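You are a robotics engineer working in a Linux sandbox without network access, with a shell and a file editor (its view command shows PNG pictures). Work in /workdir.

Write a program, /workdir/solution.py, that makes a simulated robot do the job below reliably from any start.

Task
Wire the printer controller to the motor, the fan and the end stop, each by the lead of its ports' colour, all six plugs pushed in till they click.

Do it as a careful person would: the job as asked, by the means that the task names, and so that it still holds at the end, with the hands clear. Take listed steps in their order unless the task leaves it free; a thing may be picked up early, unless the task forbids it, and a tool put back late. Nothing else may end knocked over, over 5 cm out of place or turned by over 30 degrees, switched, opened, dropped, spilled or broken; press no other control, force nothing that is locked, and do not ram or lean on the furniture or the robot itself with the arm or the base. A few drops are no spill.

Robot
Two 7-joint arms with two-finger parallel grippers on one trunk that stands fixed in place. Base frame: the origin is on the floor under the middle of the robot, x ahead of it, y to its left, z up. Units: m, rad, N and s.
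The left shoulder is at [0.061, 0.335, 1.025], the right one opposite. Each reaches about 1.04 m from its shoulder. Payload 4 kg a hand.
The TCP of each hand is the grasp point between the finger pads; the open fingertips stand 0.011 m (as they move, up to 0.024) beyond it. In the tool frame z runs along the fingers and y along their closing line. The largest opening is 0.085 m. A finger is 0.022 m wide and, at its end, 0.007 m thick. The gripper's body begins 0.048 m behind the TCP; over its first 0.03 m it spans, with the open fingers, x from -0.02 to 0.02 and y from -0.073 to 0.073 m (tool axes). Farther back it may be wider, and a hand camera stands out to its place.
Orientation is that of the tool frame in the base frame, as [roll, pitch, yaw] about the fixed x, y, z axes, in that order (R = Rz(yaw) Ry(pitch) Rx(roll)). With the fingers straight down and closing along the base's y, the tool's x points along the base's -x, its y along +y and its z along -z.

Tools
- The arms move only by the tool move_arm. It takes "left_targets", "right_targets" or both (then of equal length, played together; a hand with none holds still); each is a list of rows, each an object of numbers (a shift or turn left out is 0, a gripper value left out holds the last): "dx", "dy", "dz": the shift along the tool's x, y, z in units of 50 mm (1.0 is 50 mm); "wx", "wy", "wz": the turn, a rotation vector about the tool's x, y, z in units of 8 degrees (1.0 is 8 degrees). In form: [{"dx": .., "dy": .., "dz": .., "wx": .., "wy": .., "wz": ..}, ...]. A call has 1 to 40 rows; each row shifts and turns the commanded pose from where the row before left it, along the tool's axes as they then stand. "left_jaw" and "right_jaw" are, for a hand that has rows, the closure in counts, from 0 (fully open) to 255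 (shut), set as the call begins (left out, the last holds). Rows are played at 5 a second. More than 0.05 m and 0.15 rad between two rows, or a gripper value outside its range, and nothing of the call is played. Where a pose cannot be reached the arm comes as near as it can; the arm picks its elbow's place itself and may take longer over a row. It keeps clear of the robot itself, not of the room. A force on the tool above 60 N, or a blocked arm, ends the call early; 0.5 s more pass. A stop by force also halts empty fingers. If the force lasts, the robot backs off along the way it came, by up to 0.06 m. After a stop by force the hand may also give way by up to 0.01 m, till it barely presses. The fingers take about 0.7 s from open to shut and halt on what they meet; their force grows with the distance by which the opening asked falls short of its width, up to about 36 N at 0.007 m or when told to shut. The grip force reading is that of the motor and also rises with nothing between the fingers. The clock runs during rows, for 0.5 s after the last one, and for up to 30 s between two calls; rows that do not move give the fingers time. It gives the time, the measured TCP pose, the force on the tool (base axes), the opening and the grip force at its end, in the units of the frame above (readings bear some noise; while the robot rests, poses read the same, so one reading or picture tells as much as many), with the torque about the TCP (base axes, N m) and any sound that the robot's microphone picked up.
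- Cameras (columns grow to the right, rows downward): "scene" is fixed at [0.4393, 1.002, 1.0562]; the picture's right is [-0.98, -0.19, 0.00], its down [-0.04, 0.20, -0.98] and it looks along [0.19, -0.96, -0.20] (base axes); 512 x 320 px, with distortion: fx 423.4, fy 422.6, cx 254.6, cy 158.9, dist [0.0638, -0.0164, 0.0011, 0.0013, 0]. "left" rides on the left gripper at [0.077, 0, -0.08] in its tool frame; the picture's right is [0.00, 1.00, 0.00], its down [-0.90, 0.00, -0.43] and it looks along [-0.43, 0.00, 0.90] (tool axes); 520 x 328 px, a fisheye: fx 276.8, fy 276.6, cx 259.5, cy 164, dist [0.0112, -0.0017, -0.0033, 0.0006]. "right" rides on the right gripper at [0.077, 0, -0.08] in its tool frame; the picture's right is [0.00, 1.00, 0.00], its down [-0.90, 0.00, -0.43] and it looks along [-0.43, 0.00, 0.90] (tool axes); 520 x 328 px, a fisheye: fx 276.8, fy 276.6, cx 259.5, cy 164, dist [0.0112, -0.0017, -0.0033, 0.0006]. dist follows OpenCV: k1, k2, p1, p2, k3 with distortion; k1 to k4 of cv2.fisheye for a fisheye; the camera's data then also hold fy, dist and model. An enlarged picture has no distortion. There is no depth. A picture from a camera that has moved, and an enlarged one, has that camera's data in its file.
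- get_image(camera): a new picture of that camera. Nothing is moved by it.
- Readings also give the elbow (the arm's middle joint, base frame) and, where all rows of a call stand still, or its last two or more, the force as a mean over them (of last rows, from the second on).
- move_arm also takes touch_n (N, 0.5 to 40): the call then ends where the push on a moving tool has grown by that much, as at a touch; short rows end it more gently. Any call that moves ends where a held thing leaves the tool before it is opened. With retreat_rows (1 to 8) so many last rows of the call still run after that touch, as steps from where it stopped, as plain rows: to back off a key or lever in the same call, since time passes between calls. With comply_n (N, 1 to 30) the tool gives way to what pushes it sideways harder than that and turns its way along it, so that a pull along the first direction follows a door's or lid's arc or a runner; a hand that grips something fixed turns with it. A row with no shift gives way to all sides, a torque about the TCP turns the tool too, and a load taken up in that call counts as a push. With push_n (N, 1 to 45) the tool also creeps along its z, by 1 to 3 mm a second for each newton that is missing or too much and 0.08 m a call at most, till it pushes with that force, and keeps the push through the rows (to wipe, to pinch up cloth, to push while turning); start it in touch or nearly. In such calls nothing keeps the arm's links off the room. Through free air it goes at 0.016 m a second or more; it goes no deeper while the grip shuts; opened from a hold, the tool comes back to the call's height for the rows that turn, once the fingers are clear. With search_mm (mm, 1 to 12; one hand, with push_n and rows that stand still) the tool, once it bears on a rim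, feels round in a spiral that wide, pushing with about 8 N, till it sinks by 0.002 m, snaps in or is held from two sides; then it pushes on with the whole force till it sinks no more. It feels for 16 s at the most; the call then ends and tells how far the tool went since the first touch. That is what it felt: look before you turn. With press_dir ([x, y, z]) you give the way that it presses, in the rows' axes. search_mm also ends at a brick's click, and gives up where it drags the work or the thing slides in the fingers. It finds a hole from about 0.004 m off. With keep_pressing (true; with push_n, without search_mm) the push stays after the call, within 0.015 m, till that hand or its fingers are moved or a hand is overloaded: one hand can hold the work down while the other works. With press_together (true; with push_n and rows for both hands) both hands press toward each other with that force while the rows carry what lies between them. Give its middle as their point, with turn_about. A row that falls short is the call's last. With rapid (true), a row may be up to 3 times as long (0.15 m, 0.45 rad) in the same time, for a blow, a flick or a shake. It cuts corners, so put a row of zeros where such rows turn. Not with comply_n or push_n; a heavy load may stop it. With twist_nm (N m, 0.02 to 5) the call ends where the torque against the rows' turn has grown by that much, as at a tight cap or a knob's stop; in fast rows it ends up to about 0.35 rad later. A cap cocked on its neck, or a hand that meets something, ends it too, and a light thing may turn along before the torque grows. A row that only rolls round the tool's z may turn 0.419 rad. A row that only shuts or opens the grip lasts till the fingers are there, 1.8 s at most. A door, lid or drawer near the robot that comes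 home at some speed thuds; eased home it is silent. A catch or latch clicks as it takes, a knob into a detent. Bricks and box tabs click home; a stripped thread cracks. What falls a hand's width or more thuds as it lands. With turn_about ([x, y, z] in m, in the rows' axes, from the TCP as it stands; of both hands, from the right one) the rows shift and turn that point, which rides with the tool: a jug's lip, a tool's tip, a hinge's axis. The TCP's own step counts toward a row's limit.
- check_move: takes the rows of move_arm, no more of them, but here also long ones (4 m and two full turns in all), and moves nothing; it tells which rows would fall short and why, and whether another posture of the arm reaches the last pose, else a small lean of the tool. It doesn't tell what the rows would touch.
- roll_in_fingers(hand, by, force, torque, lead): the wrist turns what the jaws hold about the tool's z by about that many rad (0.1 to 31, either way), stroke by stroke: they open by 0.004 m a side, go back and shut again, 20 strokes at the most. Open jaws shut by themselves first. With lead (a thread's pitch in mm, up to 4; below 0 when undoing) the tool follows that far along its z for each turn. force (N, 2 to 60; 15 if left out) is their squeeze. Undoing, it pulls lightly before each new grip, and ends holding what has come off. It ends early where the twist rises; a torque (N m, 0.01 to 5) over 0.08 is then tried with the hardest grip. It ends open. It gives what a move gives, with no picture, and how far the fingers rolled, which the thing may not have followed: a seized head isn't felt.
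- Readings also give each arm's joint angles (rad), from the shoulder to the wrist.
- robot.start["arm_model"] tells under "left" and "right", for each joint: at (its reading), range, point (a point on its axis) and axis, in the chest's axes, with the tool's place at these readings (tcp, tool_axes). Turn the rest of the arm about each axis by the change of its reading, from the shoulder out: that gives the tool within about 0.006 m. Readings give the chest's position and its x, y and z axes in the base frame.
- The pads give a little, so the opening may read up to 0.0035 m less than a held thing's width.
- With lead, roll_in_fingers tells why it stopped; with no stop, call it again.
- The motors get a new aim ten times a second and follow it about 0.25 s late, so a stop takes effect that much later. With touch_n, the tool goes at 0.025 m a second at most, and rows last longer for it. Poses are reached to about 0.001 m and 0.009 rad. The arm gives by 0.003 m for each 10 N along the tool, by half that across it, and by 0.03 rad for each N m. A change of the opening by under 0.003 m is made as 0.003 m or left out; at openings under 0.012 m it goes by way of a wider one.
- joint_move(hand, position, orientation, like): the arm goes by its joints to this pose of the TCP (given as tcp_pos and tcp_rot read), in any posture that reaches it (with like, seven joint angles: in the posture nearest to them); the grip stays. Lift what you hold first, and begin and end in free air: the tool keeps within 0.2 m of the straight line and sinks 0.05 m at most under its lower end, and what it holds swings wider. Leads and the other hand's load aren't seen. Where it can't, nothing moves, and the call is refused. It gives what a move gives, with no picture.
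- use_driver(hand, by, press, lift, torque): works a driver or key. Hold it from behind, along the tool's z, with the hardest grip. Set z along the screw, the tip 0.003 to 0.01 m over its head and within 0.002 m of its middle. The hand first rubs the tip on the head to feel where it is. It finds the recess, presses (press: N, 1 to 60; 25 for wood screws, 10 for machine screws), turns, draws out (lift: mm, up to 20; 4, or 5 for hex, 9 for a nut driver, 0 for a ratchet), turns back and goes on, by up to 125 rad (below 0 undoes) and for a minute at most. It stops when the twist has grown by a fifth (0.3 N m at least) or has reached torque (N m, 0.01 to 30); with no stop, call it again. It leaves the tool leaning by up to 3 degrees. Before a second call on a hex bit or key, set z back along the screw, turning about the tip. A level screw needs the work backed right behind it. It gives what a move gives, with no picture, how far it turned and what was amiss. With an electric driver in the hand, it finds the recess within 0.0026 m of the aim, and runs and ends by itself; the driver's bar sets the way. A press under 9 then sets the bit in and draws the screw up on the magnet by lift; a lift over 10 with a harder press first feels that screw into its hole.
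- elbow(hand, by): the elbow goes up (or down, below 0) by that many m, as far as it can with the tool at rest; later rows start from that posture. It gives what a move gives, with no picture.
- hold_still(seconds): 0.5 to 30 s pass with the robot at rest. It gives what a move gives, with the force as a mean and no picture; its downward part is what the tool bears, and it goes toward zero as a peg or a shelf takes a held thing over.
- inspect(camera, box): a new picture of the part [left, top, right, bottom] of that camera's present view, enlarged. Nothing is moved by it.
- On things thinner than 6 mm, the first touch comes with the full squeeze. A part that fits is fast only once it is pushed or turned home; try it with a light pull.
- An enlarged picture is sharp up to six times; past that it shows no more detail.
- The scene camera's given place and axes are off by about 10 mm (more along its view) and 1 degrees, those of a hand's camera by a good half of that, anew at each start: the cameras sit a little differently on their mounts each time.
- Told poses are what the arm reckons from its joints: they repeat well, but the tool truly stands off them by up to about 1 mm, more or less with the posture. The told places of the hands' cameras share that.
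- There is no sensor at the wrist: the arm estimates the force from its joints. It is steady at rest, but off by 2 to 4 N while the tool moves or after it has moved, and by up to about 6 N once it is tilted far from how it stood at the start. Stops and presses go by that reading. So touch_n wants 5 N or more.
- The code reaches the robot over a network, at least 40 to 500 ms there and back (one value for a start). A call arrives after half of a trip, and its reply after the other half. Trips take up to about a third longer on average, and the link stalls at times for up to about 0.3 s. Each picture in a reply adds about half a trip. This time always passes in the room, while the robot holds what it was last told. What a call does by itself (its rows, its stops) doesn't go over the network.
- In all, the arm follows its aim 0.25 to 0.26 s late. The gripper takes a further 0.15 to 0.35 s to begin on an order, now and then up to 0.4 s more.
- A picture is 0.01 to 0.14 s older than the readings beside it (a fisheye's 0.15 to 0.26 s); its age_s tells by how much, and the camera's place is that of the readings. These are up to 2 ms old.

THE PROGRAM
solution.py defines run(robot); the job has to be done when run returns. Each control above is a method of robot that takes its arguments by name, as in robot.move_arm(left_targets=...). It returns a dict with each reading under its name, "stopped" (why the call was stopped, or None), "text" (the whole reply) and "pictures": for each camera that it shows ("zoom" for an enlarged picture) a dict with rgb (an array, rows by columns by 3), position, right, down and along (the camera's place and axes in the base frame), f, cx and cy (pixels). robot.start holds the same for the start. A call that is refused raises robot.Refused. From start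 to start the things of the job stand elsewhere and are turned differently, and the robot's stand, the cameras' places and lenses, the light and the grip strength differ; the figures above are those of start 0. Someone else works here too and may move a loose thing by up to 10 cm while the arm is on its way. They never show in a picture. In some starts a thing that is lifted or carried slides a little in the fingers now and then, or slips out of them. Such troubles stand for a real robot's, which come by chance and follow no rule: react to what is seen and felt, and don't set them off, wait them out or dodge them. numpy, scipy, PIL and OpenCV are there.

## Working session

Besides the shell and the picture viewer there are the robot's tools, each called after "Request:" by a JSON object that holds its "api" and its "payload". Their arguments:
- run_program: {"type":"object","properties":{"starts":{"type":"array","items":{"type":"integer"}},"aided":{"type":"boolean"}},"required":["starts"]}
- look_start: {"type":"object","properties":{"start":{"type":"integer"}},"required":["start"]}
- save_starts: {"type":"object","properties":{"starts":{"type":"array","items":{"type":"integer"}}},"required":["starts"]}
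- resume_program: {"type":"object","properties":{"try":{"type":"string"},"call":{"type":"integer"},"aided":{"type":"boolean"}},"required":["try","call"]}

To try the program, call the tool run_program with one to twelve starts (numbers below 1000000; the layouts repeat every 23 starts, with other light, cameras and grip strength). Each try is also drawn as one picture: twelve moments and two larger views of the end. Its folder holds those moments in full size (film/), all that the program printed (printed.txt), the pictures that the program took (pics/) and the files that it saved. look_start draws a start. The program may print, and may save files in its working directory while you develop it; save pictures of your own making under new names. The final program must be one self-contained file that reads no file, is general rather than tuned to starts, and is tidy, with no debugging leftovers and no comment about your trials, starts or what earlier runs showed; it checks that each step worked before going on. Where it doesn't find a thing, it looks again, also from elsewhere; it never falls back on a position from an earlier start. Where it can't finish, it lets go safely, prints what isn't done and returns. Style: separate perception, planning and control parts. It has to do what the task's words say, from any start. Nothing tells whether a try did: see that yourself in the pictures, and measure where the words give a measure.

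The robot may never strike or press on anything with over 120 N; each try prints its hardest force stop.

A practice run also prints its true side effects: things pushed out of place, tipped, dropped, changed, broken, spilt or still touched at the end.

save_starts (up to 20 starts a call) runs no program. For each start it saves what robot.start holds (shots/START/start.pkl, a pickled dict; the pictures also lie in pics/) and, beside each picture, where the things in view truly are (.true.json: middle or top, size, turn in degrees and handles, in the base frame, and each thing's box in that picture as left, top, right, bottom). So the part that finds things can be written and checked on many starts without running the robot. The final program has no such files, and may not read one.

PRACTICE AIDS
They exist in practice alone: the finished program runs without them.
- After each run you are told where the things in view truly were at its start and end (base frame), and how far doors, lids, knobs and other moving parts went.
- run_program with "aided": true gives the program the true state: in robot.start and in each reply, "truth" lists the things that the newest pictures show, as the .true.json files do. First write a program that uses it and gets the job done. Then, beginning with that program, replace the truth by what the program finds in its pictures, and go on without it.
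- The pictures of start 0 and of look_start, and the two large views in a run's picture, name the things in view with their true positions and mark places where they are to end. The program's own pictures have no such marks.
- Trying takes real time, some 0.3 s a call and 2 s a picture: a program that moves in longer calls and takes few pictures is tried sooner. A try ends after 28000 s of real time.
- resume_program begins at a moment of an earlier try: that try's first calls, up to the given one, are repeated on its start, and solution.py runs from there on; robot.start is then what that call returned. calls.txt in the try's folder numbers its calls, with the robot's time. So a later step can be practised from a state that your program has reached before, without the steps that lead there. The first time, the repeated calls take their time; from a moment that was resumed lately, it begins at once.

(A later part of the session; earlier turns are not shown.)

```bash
    return (max(stretch(seated), stretch(waiting)) < EASY_REACH
            and room_for(row, [seated], PLUG_WIDTH[port.colour], without=port) > 0)


def grip_in_port(port, roll=0.0):
    """The hand's pose for taking hold of a plug that is seated in the port."""
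    depth = 7 * MM if roll else 2 * MM
    return withdrawn(port.pose @ Pose(UPRIGHT.p, hand_axes(0, LEAN, roll)), TIPS_BEYOND_TCP - depth)


def roll_for(port):
    """The hand's roll at the port: none if an upright hand reaches it, else across the plug's diagonal."""
    toward_shoulder = -np.sign(port.pose.inverse()(SHOULDER)[1])
    for roll in toward_shoulder * np.array([0, 34, 42, 50]) * DEG:
        hand = grip_in_port(port, roll)
        if max(stretch(hand), stretch(hand.moved(-STANDOFF * port.pose.R[:, 0]))) < EASY_REACH - 3 * MM:
            break
    return roll


def plug_grip(row, plug, port, avoid=()):
    """The best grip on a loose plug that is meant for the port, or None."""
    grips = grips_on(plug.pose, PLUG_WIDTH[plug.colour], PLUG_HEIGHT, [s for s in PLUG_STYLES if s not in avoid],
                     row, plug.view, other_leads(plug.view, row, plug))
    for grip in sorted(grips, key=lambda grip: grip.cost):
        if grip.cost > 5:
            break
        if is_clear(row, grip) and (not grip.style.square or can_insert(row, port, grip.hand.inverse() @ plug.pose)):
            return grip
    return None


def cable_grip(row, plug, view):
    """The best grip on a plug's cable, as near to the plug as may be, or None."""
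    obstacles = view.leads * ~hidden_by_row(view, row)
    grips = []
    for pose in find_cable(view, row, plug.colour):
        distance = np.linalg.norm(pose.p - plug.pose([-45 * MM, 0, 0]))
        for heading in wrapped(pose.heading + np.array([0, np.pi]), row.heading):
            if distance < 0.2 and abs(heading - row.heading) < 105 * DEG:
                for grip in grips_on(level(pose.p, heading), CABLE_WIDTH + 3 * MM, 0, CABLE_STYLES, row, view, obstacles):
                    grip.cost += distance / 0.05
                    grips.append(grip)
    return next((grip for grip in sorted(grips, key=lambda grip: grip.cost) if is_clear(row, grip)), None)


def free_spot(row, plug, views):
    """A level pose on the bench, near the plug's, where it would lie free and could be taken squarely."""
    style = SQUARE_STYLES[0]
    opening = style.opening(PLUG_WIDTH[plug.colour], PLUG_HEIGHT)
    area = grid(np.arange(-50, 12, 3) * MM, np.arange(-27, 28, 3) * MM, [0])
    obstacles = [other_leads(view, row, plug) for view in views]
    anchors = [port.pose.p for port in row.ports_of(plug.colour) if port.filled]
    spots = []
    for x, y, angle in grid(np.arange(-130, -30, 15) * MM, np.arange(-300, 301, 15) * MM, np.array([0, -25, 25]) * DEG):
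        spot = row.frame @ level([x, y, PLUG_HEIGHT / 2], angle)
        distance = np.linalg.norm(spot.p - plug.pose.p)
        hand = style.hand(spot, opening, row.bench)
        if distance > 0.25 or stretch(withdrawn(hand, APPROACH)) > EASY_REACH:
            continue
        clutter = np.max([view.at(layer, spot(area)) * view.shows(spot(area))
                          for view, layer in zip(views, obstacles)], 0).mean()
        taut = sum(max(np.linalg.norm(spot.p - anchor) - 0.2, 0) for anchor in anchors)
        spots.append((distance + 3 * clutter + 5 * taut + 0.03 * abs(angle), spot))
    return min(spots, key=lambda spot: spot[0], default=(0, plug.pose))[1]


# The order of work.

def port_for(row, plug, plugs):
    """The port to which a plug goes next, and whether that would cross its lead."""
    controller, device = row.ports_of(plug.colour)
    if controller.filled or device.filled:
        return (device if controller.filled else controller), False
    mates = [other.middle for other in plugs if other.colour == plug.colour and other is not plug]
    reference = mates[0] if mates else (controller.pose.p + device.pose.p) / 2
    on_device_side = (plug.middle - reference) @ (device.pose.p - controller.pose.p) > 0
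    if roll_for(device):
        return controller, not on_device_side
    return (device if on_device_side else controller), False


def covered_by(row, colour, plugs):
    """How many plugs of other leads would lie under this lead once both its ends are seated."""
    first, second = (port.pose for port in row.ports_of(colour))
    share = np.linspace(0, 1, 40)[:, None]
    points = [first([-25 * MM, 0, 0]), first([-0.19, 0, 0]), second([-0.19, 0, 0]), second([-25 * MM, 0, 0])]
    arch = sum(weight * share ** k * (1 - share) ** (3 - k) * points[k] for k, weight in enumerate((1, 3, 3, 1)))
    return sum(np.linalg.norm((arch - plug.middle)[:, :2], axis=1).min() < 25 * MM
               for plug in plugs if plug.colour != colour)


def next_plug(row, plugs, setbacks):
    """The plug to take next, with its port. setbacks counts what went wrong with each colour."""
    def cost(plug):
        port, crossed = port_for(row, plug, plugs)
        grip = plug_grip(row, plug, port)
        ports = row.ports_of(plug.colour)
        begun = any(port.filled for port in ports)
        reach = max(stretch(grip_in_port(port)) for port in ports) if roll_for(ports[1]) else 0
        far_first = 20 * max(reach - 0.65, 0)
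        return ((grip.cost if grip else 6) + 5 * crossed + 0.7 * covered_by(row, plug.colour, plugs)
                - 1.0 * begun - far_first + 0.7 * setbacks[plug.colour])

    plug = min(plugs, key=cost)
    return plug, port_for(row, plug, plugs)[0]


EOF
cat > src/d_control.py <<'EOF'
# ----------------------------------------------------------------- control

class Setback(Exception):
    """A step did not work out."""


def tcp(reading, hand):
    return Pose(reading[f"{hand}_tcp_pos"], Rotation.from_euler("xyz", reading[f"{hand}_tcp_rot"]).as_matrix())


def rows_along(start, waypoints, step):
    """The rows of move_arm that lead from start through the waypoints."""
    rows = []
    for waypoint in waypoints:
        for pose in between(start, waypoint, step):
            change = (start.inverse() @ pose).vector() / np.repeat([50 * MM, 8 * DEG], 3)
            rows.append(dict(zip(("dx", "dy", "dz", "wx", "wy", "wz"), change.tolist())))
            start = pose
    return rows


class Arm:
    """The left arm with its gripper and its camera."""

    def __init__(self, robot):
        self.robot = robot
        self.reading = robot.start
        self.lens = View(robot.start["pictures"]["left"])
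        self.told_camera = self.pose.inverse() @ self.lens.told
        self.mount = Pose()
        self.sounds = []

    @property
    def pose(self):
        return tcp(self.reading, "left")

    @property
    def camera(self):
        return self.told_camera @ self.mount

    @property
    def opening(self):
        return self.reading["left_opening"]

    @property
    def force(self):
        return np.array(self.reading["left_force"])

    def play(self, rows, **options):
        """Plays rows; False if they were cut short."""
        for first in range(0, len(rows), 40):
            self.reading = self.robot.move_arm(left_targets=rows[first:first + 40], **options)
            self.sounds += re.findall(r"heard: (.*)", self.reading["text"])
            if self.reading["stopped"]:
                return False
        return True

    def move(self, *waypoints, step=30 * MM, **options):
        return self.play(rows_along(self.pose, waypoints, step) + [{}] * 2, **options)

    def settle(self, target):
        """Takes out what error a move has left."""
        for _ in range(4):
            error = (target.inverse() @ self.pose).vector()
            if np.linalg.norm(error[:3]) < 0.25 * MM and np.linalg.norm(error[3:]) < 0.3 * DEG:
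                return
            self.move(target, step=3 * MM)
        if np.linalg.norm(target.p - self.pose.p) > 2 * MM:
            raise Setback("the hand did not get to its place")

    def grip(self, opening):
        counts = int(np.clip(255 * (1 - opening / FULL_OPENING), 0, 255))
        self.play([{}] * 6, left_jaw=counts)

    def look(self, points=None):
        """A picture, enlarged around the points if any are given."""
        if points is None:
            return View(self.robot.get_image(camera="left")["pictures"]["left"], self.mount)
        pixels = np.clip(self.lens.project(points, self.pose @ self.camera), 0, self.lens.size)
        half = np.maximum(np.ptp(pixels, axis=0) / 2, 44)
        middle = np.clip((pixels.min(0) + pixels.max(0)) / 2, half, self.lens.size - half)
        box = [int(value) for value in (*(middle - half), *(middle + half))]
        return View(self.robot.inspect(camera="left", box=box)["pictures"]["zoom"], self.mount)

    def make_ready(self):
        """Moves the right hand out of the way and gives the left wrist room to turn both ways."""
        right = tcp(self.reading, "right")
        rest = Pose([0.32, -0.36, 1.1], right.R)
        self.reading = self.robot.move_arm(right_targets=rows_along(right, [rest], 30 * MM))
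        home = Pose([0.42, 0.15, 1.1], hand_axes())
        self.move(home)
        if abs(self.reading["left_joint angles"][6]) > np.pi / 2:
            self.flip_wrist()
            self.move(home)

    def flip_wrist(self):
        """Changes to the wrist's other posture, with the hand almost in line with the forearm so that it swings little."""
        hand = self.pose
        wrist = withdrawn(hand, WRIST_BEHIND_TCP).p
        forearm = unit(wrist - self.reading["left_elbow"])
        bend = np.arccos(hand.R[:, 2] @ forearm)
        self.move(Pose(wrist, turn(unit(np.cross(hand.R[:, 2], forearm)) * (bend - 0.3))) @ hand.moved(-wrist))
        joints = np.array(self.reading["left_joint angles"]) * [1, 1, 1, 1, 1, -1, 1] + [0, 0, 0, 0, np.pi, 0, np.pi]
        self.reading = self.robot.joint_move(hand="left", position=self.reading["left_tcp_pos"],
                                             orientation=self.reading["left_tcp_rot"], like=wrapped(joints).tolist())


class Job:
    """The steps of the work. Each checks its outcome and raises Setback if that is not as meant."""

    def __init__(self, robot):
        self.arm = Arm(robot)
        self.row = None
        self.views = []
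        self.setbacks = dict.fromkeys(COLOURS, 0)

    def travel(self, goal, opening=None, careful=False):
        """Goes to goal over the things on the bench. A careful hand stops if its lead snags."""
        waypoints = route(self.row, self.arm.pose, goal, max(opening or 0, self.arm.opening))
        options = {"touch_n": 12} if careful else {}
        if opening is not None:
            options["left_jaw"] = int(255 * (1 - opening / FULL_OPENING))
        if not self.arm.move(*waypoints, **options):
            raise Setback("the hand was stopped on its way")

    def look_from(self, target, heading, slant, distance, points=None):
        for farther in np.arange(0, 0.2, 0.02):
            hand = viewing_pose(self.arm.camera, target, heading, slant, distance + farther)
            if room_for(self.row, [hand], FULL_OPENING) > 15 * MM:
                break
        self.travel(hand, FULL_OPENING)
        return self.arm.look(points)

    # Finding things.

    def find_boxes(self):
        for x, y in ((0.68, 0.28), (0.62, 0.1), (0.62, 0.45), (0.5, 0.28), (0.62, -0.1)):
            self.arm.move(viewing_pose(self.arm.camera, np.array([x, y, TYPICAL_BENCH]), 0, 15 * DEG, 0.45))
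            guess = find_controller(self.arm.look())
            if guess is None:
                continue
            for aside, slant, distance in ((0, 50, 0.34), (-0.05, 58, 0.4), (0.05, 45, 0.3)):
                self.arm.move(viewing_pose(self.arm.camera, guess([0, aside, 0]), guess.heading, slant * DEG, distance))
                self.row = find_row(self.arm.look(guess(corners([0, -0.3, -0.06], [0, 0.3, 0.06]))), guess)
                if self.row and self.measure_ports():
                    return
        self.row = None
        raise Setback("the boxes were not found")

    def measure_ports(self):
        """Measures the ports closely, and with them the camera's mount; False if a box was not seen well."""
        row, sightings = self.row, []
        for box, pose in sorted(row.boxes.items(), key=lambda item: row.frame.inverse()(item[1].p)[1]):
            ports = [port for port in row.ports if port.box == box]
            patches = np.vstack([port.pose(corners([0, -0.032, -0.027], [0, 0.032, 0.027])) for port in ports])
            angles = [(0, 35), (0, 62), (-35, 45), (35, 45), (-18, 55), (18, 55)]
            wanted, seen = (4 if box == "controller" else 2), 0
            for aside, slant in angles:
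                view = self.look_from(pose.p, row.heading + aside * DEG, slant * DEG, 0.19, patches)
                found = [(view, port, measure_patch(view, port)) for port in ports]
                found = [sighting for sighting in found if sighting[2] is not None]
                sightings += found
                seen += bool(found)
                if seen == wanted:
                    break
            if not seen:
                return False
        self.arm.mount, self.row, misfits = calibrate(row, sightings)
        return np.median(misfits) < 0.5 * MM

    def survey(self):
        """The loose plugs of the leads that are not done."""
        row, plugs = self.row, []
        self.views = []
        stations = [(-0.11, -0.12, 0), (-0.11, 0.12, 0), (-0.04, 0.26, 0), (-0.04, -0.26, 0), (-0.03, 0, 0), (-0.24, 0, 0)]
        stations[:2] = sorted(stations[:2], key=lambda station: np.linalg.norm(row.frame(station) - self.arm.pose.p))
        wanted = {colour: sum(not port.filled for port in row.ports_of(colour)) for colour in COLOURS}
        for station in stations:
            area = row.frame(station + corners([-0.15, -0.2, 0], [0.15, 0.2, 0]))
            self.views.append(self.look_from(row.frame(station), row.heading, 15 * DEG, 0.37, area))
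            plugs = distinct(plugs + find_plugs(self.views[-1], row))
            best = [[plug for plug in plugs if plug.colour == colour][:wanted[colour]] for colour in COLOURS]
            if len(self.views) >= 2 and sum(map(len, best)) == sum(wanted.values()):
                break
        return sum(best, [])

    def look_closely(self, plug):
        area = plug.pose(corners([-0.06, -0.04, 0], [0.025, 0.04, 0]))
        view = self.look_from(plug.middle, wrapped(plug.pose.heading, self.row.heading), 12 * DEG, 0.23, area)
        found = locate_on_bench(view, self.row, plug)
        if found is None:
            raise Setback(f"the {plug.colour} plug is no longer where it was seen")
        return found

    def look_at_plug(self, pose):
        return self.arm.look(pose(corners([-28 * MM, -13 * MM, -9 * MM], [12 * MM, 13 * MM, 9 * MM])))

    # Handling.

    def lower_onto(self, grip):
        """Brings the open fingers down to a grip on the bench, by feel."""
        arm = self.arm
        self.travel(withdrawn(grip.hand, APPROACH), grip.opening)
        near = withdrawn(grip.hand, 14 * MM)
        if not arm.move(near, touch_n=7):
            raise Setback("the fingers met something on their way down")
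        arm.settle(near)
        if grip.style.height:
            arm.move(grip.hand, step=2.5 * MM, touch_n=6)
        else:
            arm.move(withdrawn(grip.hand, 2 * MM), withdrawn(grip.hand, -5 * MM), step=1.5 * MM, touch_n=5)
        if (grip.hand.inverse() @ arm.pose).p[2] < -2.5 * MM:
            raise Setback("the fingers came down on something")

    def pick(self, plug, grip):
        """Takes a plug from the bench and returns its pose in the hand."""
        arm, colour = self.arm, plug.colour
        self.lower_onto(grip)
        seen = fit_plug(self.look_at_plug(plug.pose), colour, plug.pose, (2, 2, 0.4, 1, 1, 4))
        if seen.score < 0.3:
            raise Setback(f"the {colour} plug is not between the fingers")
        held = arm.pose.inverse() @ seen.pose
        arm.grip(0)
        excess = arm.opening - PLUG_WIDTH[colour]
        if excess < -(1.5 if grip.style.square else 8) * MM:
            raise Setback(f"the fingers missed the {colour} plug")
        if grip.style.square:
            pitch = np.arctan2(held.R[2, 0], -held.R[0, 0])
            held = Pose(held.p * [1, 0, 1], np.diag([-1.0, 1.0, -1.0]) @ turn([0, pitch, 0]))
        return held

    def lift(self, held):
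        """Draws the plug back a little, from under anything that lies on it, and raises it."""
        hand = self.arm.pose
        back = hand.moved(-12 * MM * (hand @ held).R[:, 0] + 4 * MM * UP)
        if not self.arm.move(back, withdrawn(back, APPROACH), touch_n=12):
            raise Setback("the lead did not come up freely")

    def let_go(self, width):
        self.arm.grip(width + 10 * MM)
        self.arm.move(withdrawn(self.arm.pose, APPROACH), step=10 * MM)

    def lay_down(self, held, spot):
        hand, opening = spot @ held.inverse(), self.arm.opening
        hand = hand.moved(max(self.row.bench - hand(fingertips(opening))[:, 2].min(), 0) * UP)
        self.travel(hand.moved(20 * MM * UP), careful=True)
        self.arm.move(hand.moved(1.5 * MM * UP), step=3 * MM, touch_n=6)
        self.let_go(opening)

    def check_hold(self, colour, held, width):
        """The plug's pose in the hand, looked at anew in case it has slid."""
        arm = self.arm
        if arm.opening < width - 4 * MM:
            raise Setback(f"the {colour} plug slipped out of the fingers")
        seen = locate_in_hand(self.look_at_plug(arm.pose @ held), arm.pose, arm.opening, colour, held, (2, 0.3, 2, 1, 5, 0.5))
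        return held

    def push_home(self, port, held, feel):
        """One push into the port, straight or feeling round for the slot. True if the plug clicked."""
        arm, axis = self.arm, port.pose.R[:, 0]
        seated = port.pose @ held.inverse()
        ready = seated.moved(-(NOSE_LENGTH + 2.5 * MM) * axis)
        arm.move(ready, step=4 * MM, touch_n=8)
        arm.settle(ready)
        arm.sounds.clear()
        if feel:
            arm.play([{}] * 5, push_n=28, search_mm=4, press_dir=(axis @ arm.pose.R).tolist())
        else:
            for force in (22, 16):
                arm.move(arm.pose.moved(24 * MM * axis), step=1.2 * MM, touch_n=force)
                if "snap" in arm.sounds or (seated.p - arm.pose.p) @ axis > NOSE_LENGTH - 2 * MM:
                    break
        for _ in range(3):
            push = -arm.force @ axis
            if push > 4:
                arm.move(arm.pose.moved(-0.35 * MM * (push - 2) * axis), step=2 * MM)
        return "snap" in arm.sounds and "pop" not in arm.sounds

    def insert(self, port, held):
        """Seats the plug that the hand holds, and lets go of it."""
        arm, width = self.arm, self.arm.opening
        for attempt in range(3):
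            waiting = port.pose @ Pose([-55 * MM, 0, 0]) @ held.inverse()
            waiting = within_reach(waiting, (waiting @ held).p)
            if attempt:
                arm.move(arm.pose.moved(-STANDOFF * port.pose.R[:, 0]), waiting, step=5 * MM)
            else:
                self.travel(waiting, careful=True)
            held = self.check_hold(port.colour, held, width)
            arm.move(port.pose @ Pose([-STANDOFF, 0, 0]) @ held.inverse(), step=10 * MM)
            if self.push_home(port, held, feel=attempt > 0):
                port.filled = True
                self.let_go(width)
                return
        arm.move(arm.pose.moved(-STANDOFF * port.pose.R[:, 0]), step=5 * MM)
        spot = free_spot(self.row, Plug(port.colour, arm.pose @ held), self.views)
        self.lay_down(held, spot)
        raise Setback(f"the plug did not click into {port}")

    def transfer(self, source, target):
        """Takes the plug out of one port with a rolled hand and seats it in another, farther off."""
        arm, axis = self.arm, source.pose.R[:, 0]
        roll = roll_for(target)
        hand = grip_in_port(source, roll)
        width = PLUG_WIDTH[source.colour] * np.cos(roll) + PLUG_HEIGHT * abs(np.sin(roll))
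        self.travel(withdrawn(hand, APPROACH), width + 8 * MM)
        arm.move(withdrawn(hand, 18 * MM), touch_n=7)
        arm.settle(withdrawn(hand, 18 * MM))
        arm.move(hand, step=3 * MM, touch_n=7)
        arm.settle(hand)
        arm.grip(0)
        if abs(arm.opening - width) > 2 * MM:
            source.filled = arm.opening > width / 2
            raise Setback(f"the fingers got no hold on the plug in {source}")
        held = arm.pose.inverse() @ source.pose
        arm.sounds.clear()
        arm.move(arm.pose.moved(-28 * MM * axis), step=1.5 * MM, touch_n=45)
        if "pop" not in arm.sounds:
            raise Setback(f"the plug did not come out of {source}")
        source.filled = False
        self.insert(target, held)

    def tug(self, plug):
        """Moves a plug that can't be gripped toward a free spot by its cable."""
        view = min(self.views, key=lambda view: np.linalg.norm(view.pose.p - plug.middle))
        grip = cable_grip(self.row, plug, view)
        if grip is None:
            raise Setback(f"there is no way to take hold of the {plug.colour} lead")
        shift = free_spot(self.row, plug, self.views).p - plug.pose.p
        self.lower_onto(grip)
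        self.arm.grip(0)
        raised = self.arm.pose.moved(6 * MM * UP)
        self.arm.move(raised, raised.moved(unit(shift) * np.clip(np.linalg.norm(shift), 0.04, 0.12)), touch_n=10)
        self.let_go(CABLE_WIDTH)

    # The whole.

    def step(self):
        row = self.row
        for colour in COLOURS:
            controller, device = row.ports_of(colour)
            if controller.filled and not device.filled and roll_for(device):
                self.colour = colour
                return self.transfer(controller, device)
        plugs = self.survey()
        if not plugs:
            raise Setback("no loose plug was found")
        plug, port = next_plug(row, plugs, self.setbacks)
        self.colour = plug.colour
        plug = self.look_closely(plug)
        grip = plug_grip(row, plug, port)
        if grip is None:
            return self.tug(plug)
        held = self.pick(plug, grip)
        self.lift(held)
        if grip.style.square and self.arm.opening < PLUG_WIDTH[plug.colour] + 1 * MM:
            self.insert(port, held)
        else:
            self.lay_down(held, free_spot(row, plug, self.views))

    def wire(self):
        for _ in range(20):
            if all(port.filled for port in self.row.ports):
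                return
            try:
                self.step()
            except Setback as setback:
                print(f"Trying again: {setback}.")
                self.setbacks[self.colour] += 1
                self.let_go(self.arm.opening)

    def clear_hands(self):
        if self.row:
            self.travel(viewing_pose(self.arm.camera, self.row.frame([-0.1, 0, 0]), self.row.heading, 30 * DEG, 0.4))


def run(robot):
    job = Job(robot)
    job.arm.make_ready()
    job.find_boxes()
    job.wire()
    job.clear_hands()
    job.arm.look()
EOF
sed -i 's/^import itertools$/import itertools\nimport re/' src/a_head.py
cat > tools/devtail.py <<'EOF'


# ======== development tracing (not part of the final program)
import pickle as _pickle, traceback as _tb, time as _time, functools as _ft
np.set_printoptions(precision=2, suppress=True, linewidth=200)
_out = None
_depth = [0]
_n = [0]
def _say(*a):
    global _out
    if _out is None: _out = open('out.txt', 'w')
    print('  ' * _depth[0], *a, file=_out, flush=True)
def _f(x):
    if isinstance(x, Pose):
        e = Rotation.from_matrix(x.R).as_euler('xyz', degrees=True)
        return f"<{x.p*1000} {e.round(1)}>"
    if isinstance(x, Plug): return f"Plug({x.colour} {_f(x.pose)} s={x.score:.2f})"
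    if isinstance(x, Port): return f"{x.box}/{x.colour}"
    if isinstance(x, Style): return f"Style(back {x.back/MM:.1f} lean {x.lean/DEG:.0f} roll {x.roll/DEG:.0f} gap {x.gap/MM:.1f} h {x.height/MM:.0f} sq {x.square})"
    if isinstance(x, Grip): return f"Grip({_f(x.style)} cost {x.cost:.2f} stretch {stretch(x.hand):.3f} {_f(x.hand)})"
    if isinstance(x, Row): return 'Row' if _quiet[0] else 'Row ' + ' '.join(f"{k}{_f(v)}" for k, v in x.boxes.items())
    if isinstance(x, View): return f'V{getattr(x,"n","")}'
    if isinstance(x, (Job, Arm)): return ''
    if isinstance(x, (list, tuple)): return '[' + ', '.join(_f(y) for y in x) + ']' if len(x) < 13 else f'[{len(x)} items]'
    if isinstance(x, np.ndarray): return str((x * 1000).round(2)) if x.size < 30 else 'array'
    if isinstance(x, float): return f"{x:.4f}"
    return str(x)[:80]
_quiet = [False]
def _trace(owner, name, args=True):
    f = getattr(owner, name) if owner else globals()[name]
    @_ft.wraps(f)
    def g(*a, **k):
        _quiet[0] = True
        head = name + '(' + (' '.join(_f(x) for x in a) + ' ' + ' '.join(f'{q}={_f(v)}' for q, v in k.items()) if args else '') + ')'
        _quiet[0] = False
        if owner: _say('>', head)
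        _depth[0] += 1
        t = _time.process_time()
        try: r = f(*a, **k)
        except Exception as e:
            _depth[0] -= 1; _say('!', name, repr(e)); raise
        _depth[0] -= 1
        if not owner: _say('=', head, '->', _f(r), f'{_time.process_time()-t:.1f}s')
        elif r is not None: _say('<', name, _f(r))
        return r
    if owner: setattr(owner, name, g)
    else: globals()[name] = g
for _name in [n for n in vars(Job) if callable(vars(Job)[n]) and not n.startswith('_') and n not in ('look_from', 'look_at_plug', 'travel')]: _trace(Job, _name)
for _name in ('find_controller', 'find_row', 'calibrate', 'find_plugs', 'fit_plug', 'plug_grip', 'cable_grip', 'free_spot', 'next_plug', 'locate_in_hand'):
    if _name in globals(): _trace(None, _name, _name in ('plug_grip', 'locate_in_hand', 'find_plugs', 'fit_plug'))
_log = []
class _Spy:
    def __init__(s, robot): s._r = robot; s.start = robot.start; s.Refused = robot.Refused; s.calls = 0; s.last = robot.start
    def __getattr__(s, name):
        f = getattr(s._r, name)
        def g(**k):
            s.calls += 1
            try: r = f(**k)
            except Exception as e:
                _say('REFUSED', name, e); raise
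            if name in ('get_image', 'inspect'):
                _n[0] = s.calls
                _log.append(dict(call=s.calls, picture=list(r['pictures'].values())[0], tcp=tcp(s.last, 'left').vector(), opening=s.last['left_opening'],
                                 mount=_job[0].arm.mount.vector(), row=_row()))
                _say(f'#{s.calls}', name, k.get('box', ''))
                return r
            s.last = r
            extra = [l[:170] for l in r['text'].split('\n') if not l.startswith(('right', 'chest', 'left_', 'clock', 'left joints'))]
            opts = {q: (np.round(v, 2).tolist() if q == 'press_dir' else v) for q, v in k.items() if q not in ('left_targets', 'right_targets', 'position', 'orientation', 'like')}
            _say(f'#{s.calls}', f"t{r['clock']:.0f}", name[:4], len(k.get('left_targets', [])), opts or '', _f(tcp(r, 'left')), 'F', r['left_force'], 'o', round(r['left_opening'] * 1000, 1),
                 'q', np.round(r['left_joint angles'], 1).tolist(), *extra)
            return r
        return g
_job = [None]
def _row():
    row = _job[0].row
    return row and (dict((k, v.vector()) for k, v in row.boxes.items()), [p.filled for p in row.ports])
_init = Job.__init__
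def _init2(self, robot):
    _job[0] = self; _init(self, robot)
Job.__init__ = _init2
_vinit = View.__init__
def _vinit2(self, *a, **k):
    _vinit(self, *a, **k); self.n = _n[0]
View.__init__ = _vinit2
_run = run
def run(robot):
    try:
        (globals().get('experiment') or _run)(_Spy(robot))
    except Exception:
        _say(_tb.format_exc()); print(_tb.format_exc()[-600:])
    finally:
        _pickle.dump(_log, open('log.pkl', 'wb'))
EOF
cat > tools/build.sh <<'EOF'
cd /workdir; cat src/*.py tools/devtail.py $1 > solution.py; python3 -c "import solution"
EOF
sh tools/build.sh && cat > tools/t5.py <<'EOF'
exec(open('/workdir/tools/dev.py').read())
import time
s=pickle.load(open('shots/2/start.pkl','rb'))
v=View(s['pictures']['left'])
g=find_controller(v); print(fmt(g))
row=Row({'controller':level([0.7487,0.280,0.7745],0),'motor':level([0.7487,0.445,0.7745],0),'fan':level([0.7487,0.13,0.7745],0),'end stop':level([0.7487,0.06,0.7745],0)})
t=time.time(); P=distinct(find_plugs(v,row)); print(time.time()-t)
for p in P:
    t=time.time(); port,_=port_for(row,p,P); g=plug_grip(row,p,port)
    print(p.colour,fmt(p.pose),round(p.score,2),port,g and (g.style,g.cost),time.time()-t)
t=time.time(); print(next_plug(row,P,dict.fromkeys(COLOURS,0))[1],time.time()-t)
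t=time.time(); print(fmt(free_spot(row,P[0],[v])),time.time()-t)
t=time.time(); g=cable_grip(row,P[0],v); print(g and fmt(g.hand),time.time()-t)
print([roll_for(p) for p in row.ports])
EOF
python3 tools/t5.py
```

```text
[744.07 287.58 773.8 ] [ 0.    0.   -1.02]
0.4046602249145508
red [708.16 355.54 746.2 ] [ 0.  0. -5.] 1.0 the controller's red port (Style(back=0.0165, lean=0.20943951023931956, roll=0, gap=0.005, height=0.001, cost=0.0, square=True), np.float64(0.0)) 0.06798982620239258
blue [714.16 423.54 746.2 ] [ 0.  0. -5.] 0.99 the controller's blue port (Style(back=0.0165, lean=0.20943951023931956, roll=0, gap=0.005, height=0.001, cost=0.0, square=True), np.float64(0.0)) 0.06446218490600586
blue [728.16 522.54 746.2 ] [ 0.  0. -5.] 0.98 the motor's blue port (Style(back=0.0165, lean=0.20943951023931956, roll=0, gap=0.005, height=0.001, cost=0.0, square=True), np.float64(0.0)) 0.059828996658325195
red [693.66 259.04 746.2 ] [ 0.  0. -5.] 0.98 the fan's red port (Style(back=0.0165, lean=0.20943951023931956, roll=0, gap=0.005, height=0.001, cost=0.0, square=True), np.float64(0.0)) 0.06554627418518066
yellow [676.54 112.24 746.2 ] [  0.   0. -20.] 0.94 the controller's yellow port (Style(back=0.0165, lean=0.20943951023931956, roll=0, gap=0.005, height=0.001, cost=0.0, square=True), np.float64(0.0)) 0.06534624099731445
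yellow [645.54  10.74 746.2 ] [  0.   0. -20.] 0.89 the end stop's yellow port (Style(back=0.0165, lean=0.20943951023931956, roll=0, gap=0.005, height=0.001, cost=0.0, square=True), np.float64(0.0)) 0.06137824058532715
red [647.21 -46.31 746.2 ] [  0.   0. -35.] 0.64 the fan's red port (Style(back=0.0165, lean=0.20943951023931956, roll=0, gap=0.005, height=0.001, cost=0.0, square=True), np.float64(0.0)) 0.05837106704711914
the controller's blue port 0.4453904628753662
[708.7 357.5 746.2] [0. 0. 0.] 0.21020865440368652
[663.95 360.4  764.7 ] [ 12.21 179.59   0.  ] 0.1540234088897705
[np.float64(-0.0), np.float64(-0.0), np.float64(-0.0), np.float64(0.0), np.float64(-0.0), np.float64(-0.0)]
```

Request:
{"api": "run_program", "payload": {"starts": [2]}}

```text
start 2: the program ran to its end; ended at 424 s after 198 calls; force stops 0; side effects: none; picture: runs/010_start2/film.png
truly, at the start (base frame, m): blue lead middle [0.622, 0.479, 0.743]; blue plug middle [0.722, 0.517, 0.745], turned -98.0 degrees; blue plug middle [0.709, 0.417, 0.745], turned -98.0 degrees; red lead middle [0.602, 0.312, 0.743]; red plug middle [0.702, 0.35, 0.745], turned -97.0 degrees; red plug middle [0.69, 0.251, 0.745], turned -97.0 degrees; yellow lead middle [0.566, 0.082, 0.743]; yellow plug middle [0.673, 0.107, 0.745], turned -107.0 degrees; yellow plug middle [0.641, 0.002, 0.745], turned -107.0 degrees; two way terminal block middle [0.558, -0.2, 0.75], turned -82.0 degrees; red stepper driver middle [0.638, -0.05, 0.751], turned -94.0 degrees; purple stepper driver middle [0.638, -0.105, 0.751], turned -78.0 degrees; four way terminal block middle [0.558, -0.26, 0.75], turned -96.0 degrees; purple stepper driver middle [0.698, -0.05, 0.751], turned -99.0 degrees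; purple stepper driver middle [0.698, -0.105, 0.751], turned -84.0 degrees
truly, at the end (base frame, m): blue lead middle [0.644, 0.385, 0.757]; blue plug middle [0.737, 0.44, 0.774], turned -90.0 degrees; blue plug middle [0.736, 0.33, 0.773], turned -90.0 degrees; red lead middle [0.646, 0.21, 0.758]; red plug middle [0.736, 0.28, 0.775], turned -89.0 degrees; red plug middle [0.736, 0.14, 0.774], turned -90.0 degrees; yellow lead middle [0.647, 0.147, 0.759]; yellow plug middle [0.736, 0.23, 0.774], turned -90.0 degrees; yellow plug middle [0.736, 0.065, 0.774], turned -90.0 degrees; red stepper driver middle [0.638, -0.05, 0.751], turned -94.0 degrees; finned heat sink middle [0.558, -0.335, 0.748], turned -85.0 degrees; four way terminal block middle [0.558, -0.26, 0.75], turned -96.0 degrees; purple stepper driver middle [0.698, -0.05, 0.751], turned -99.0 degrees
```

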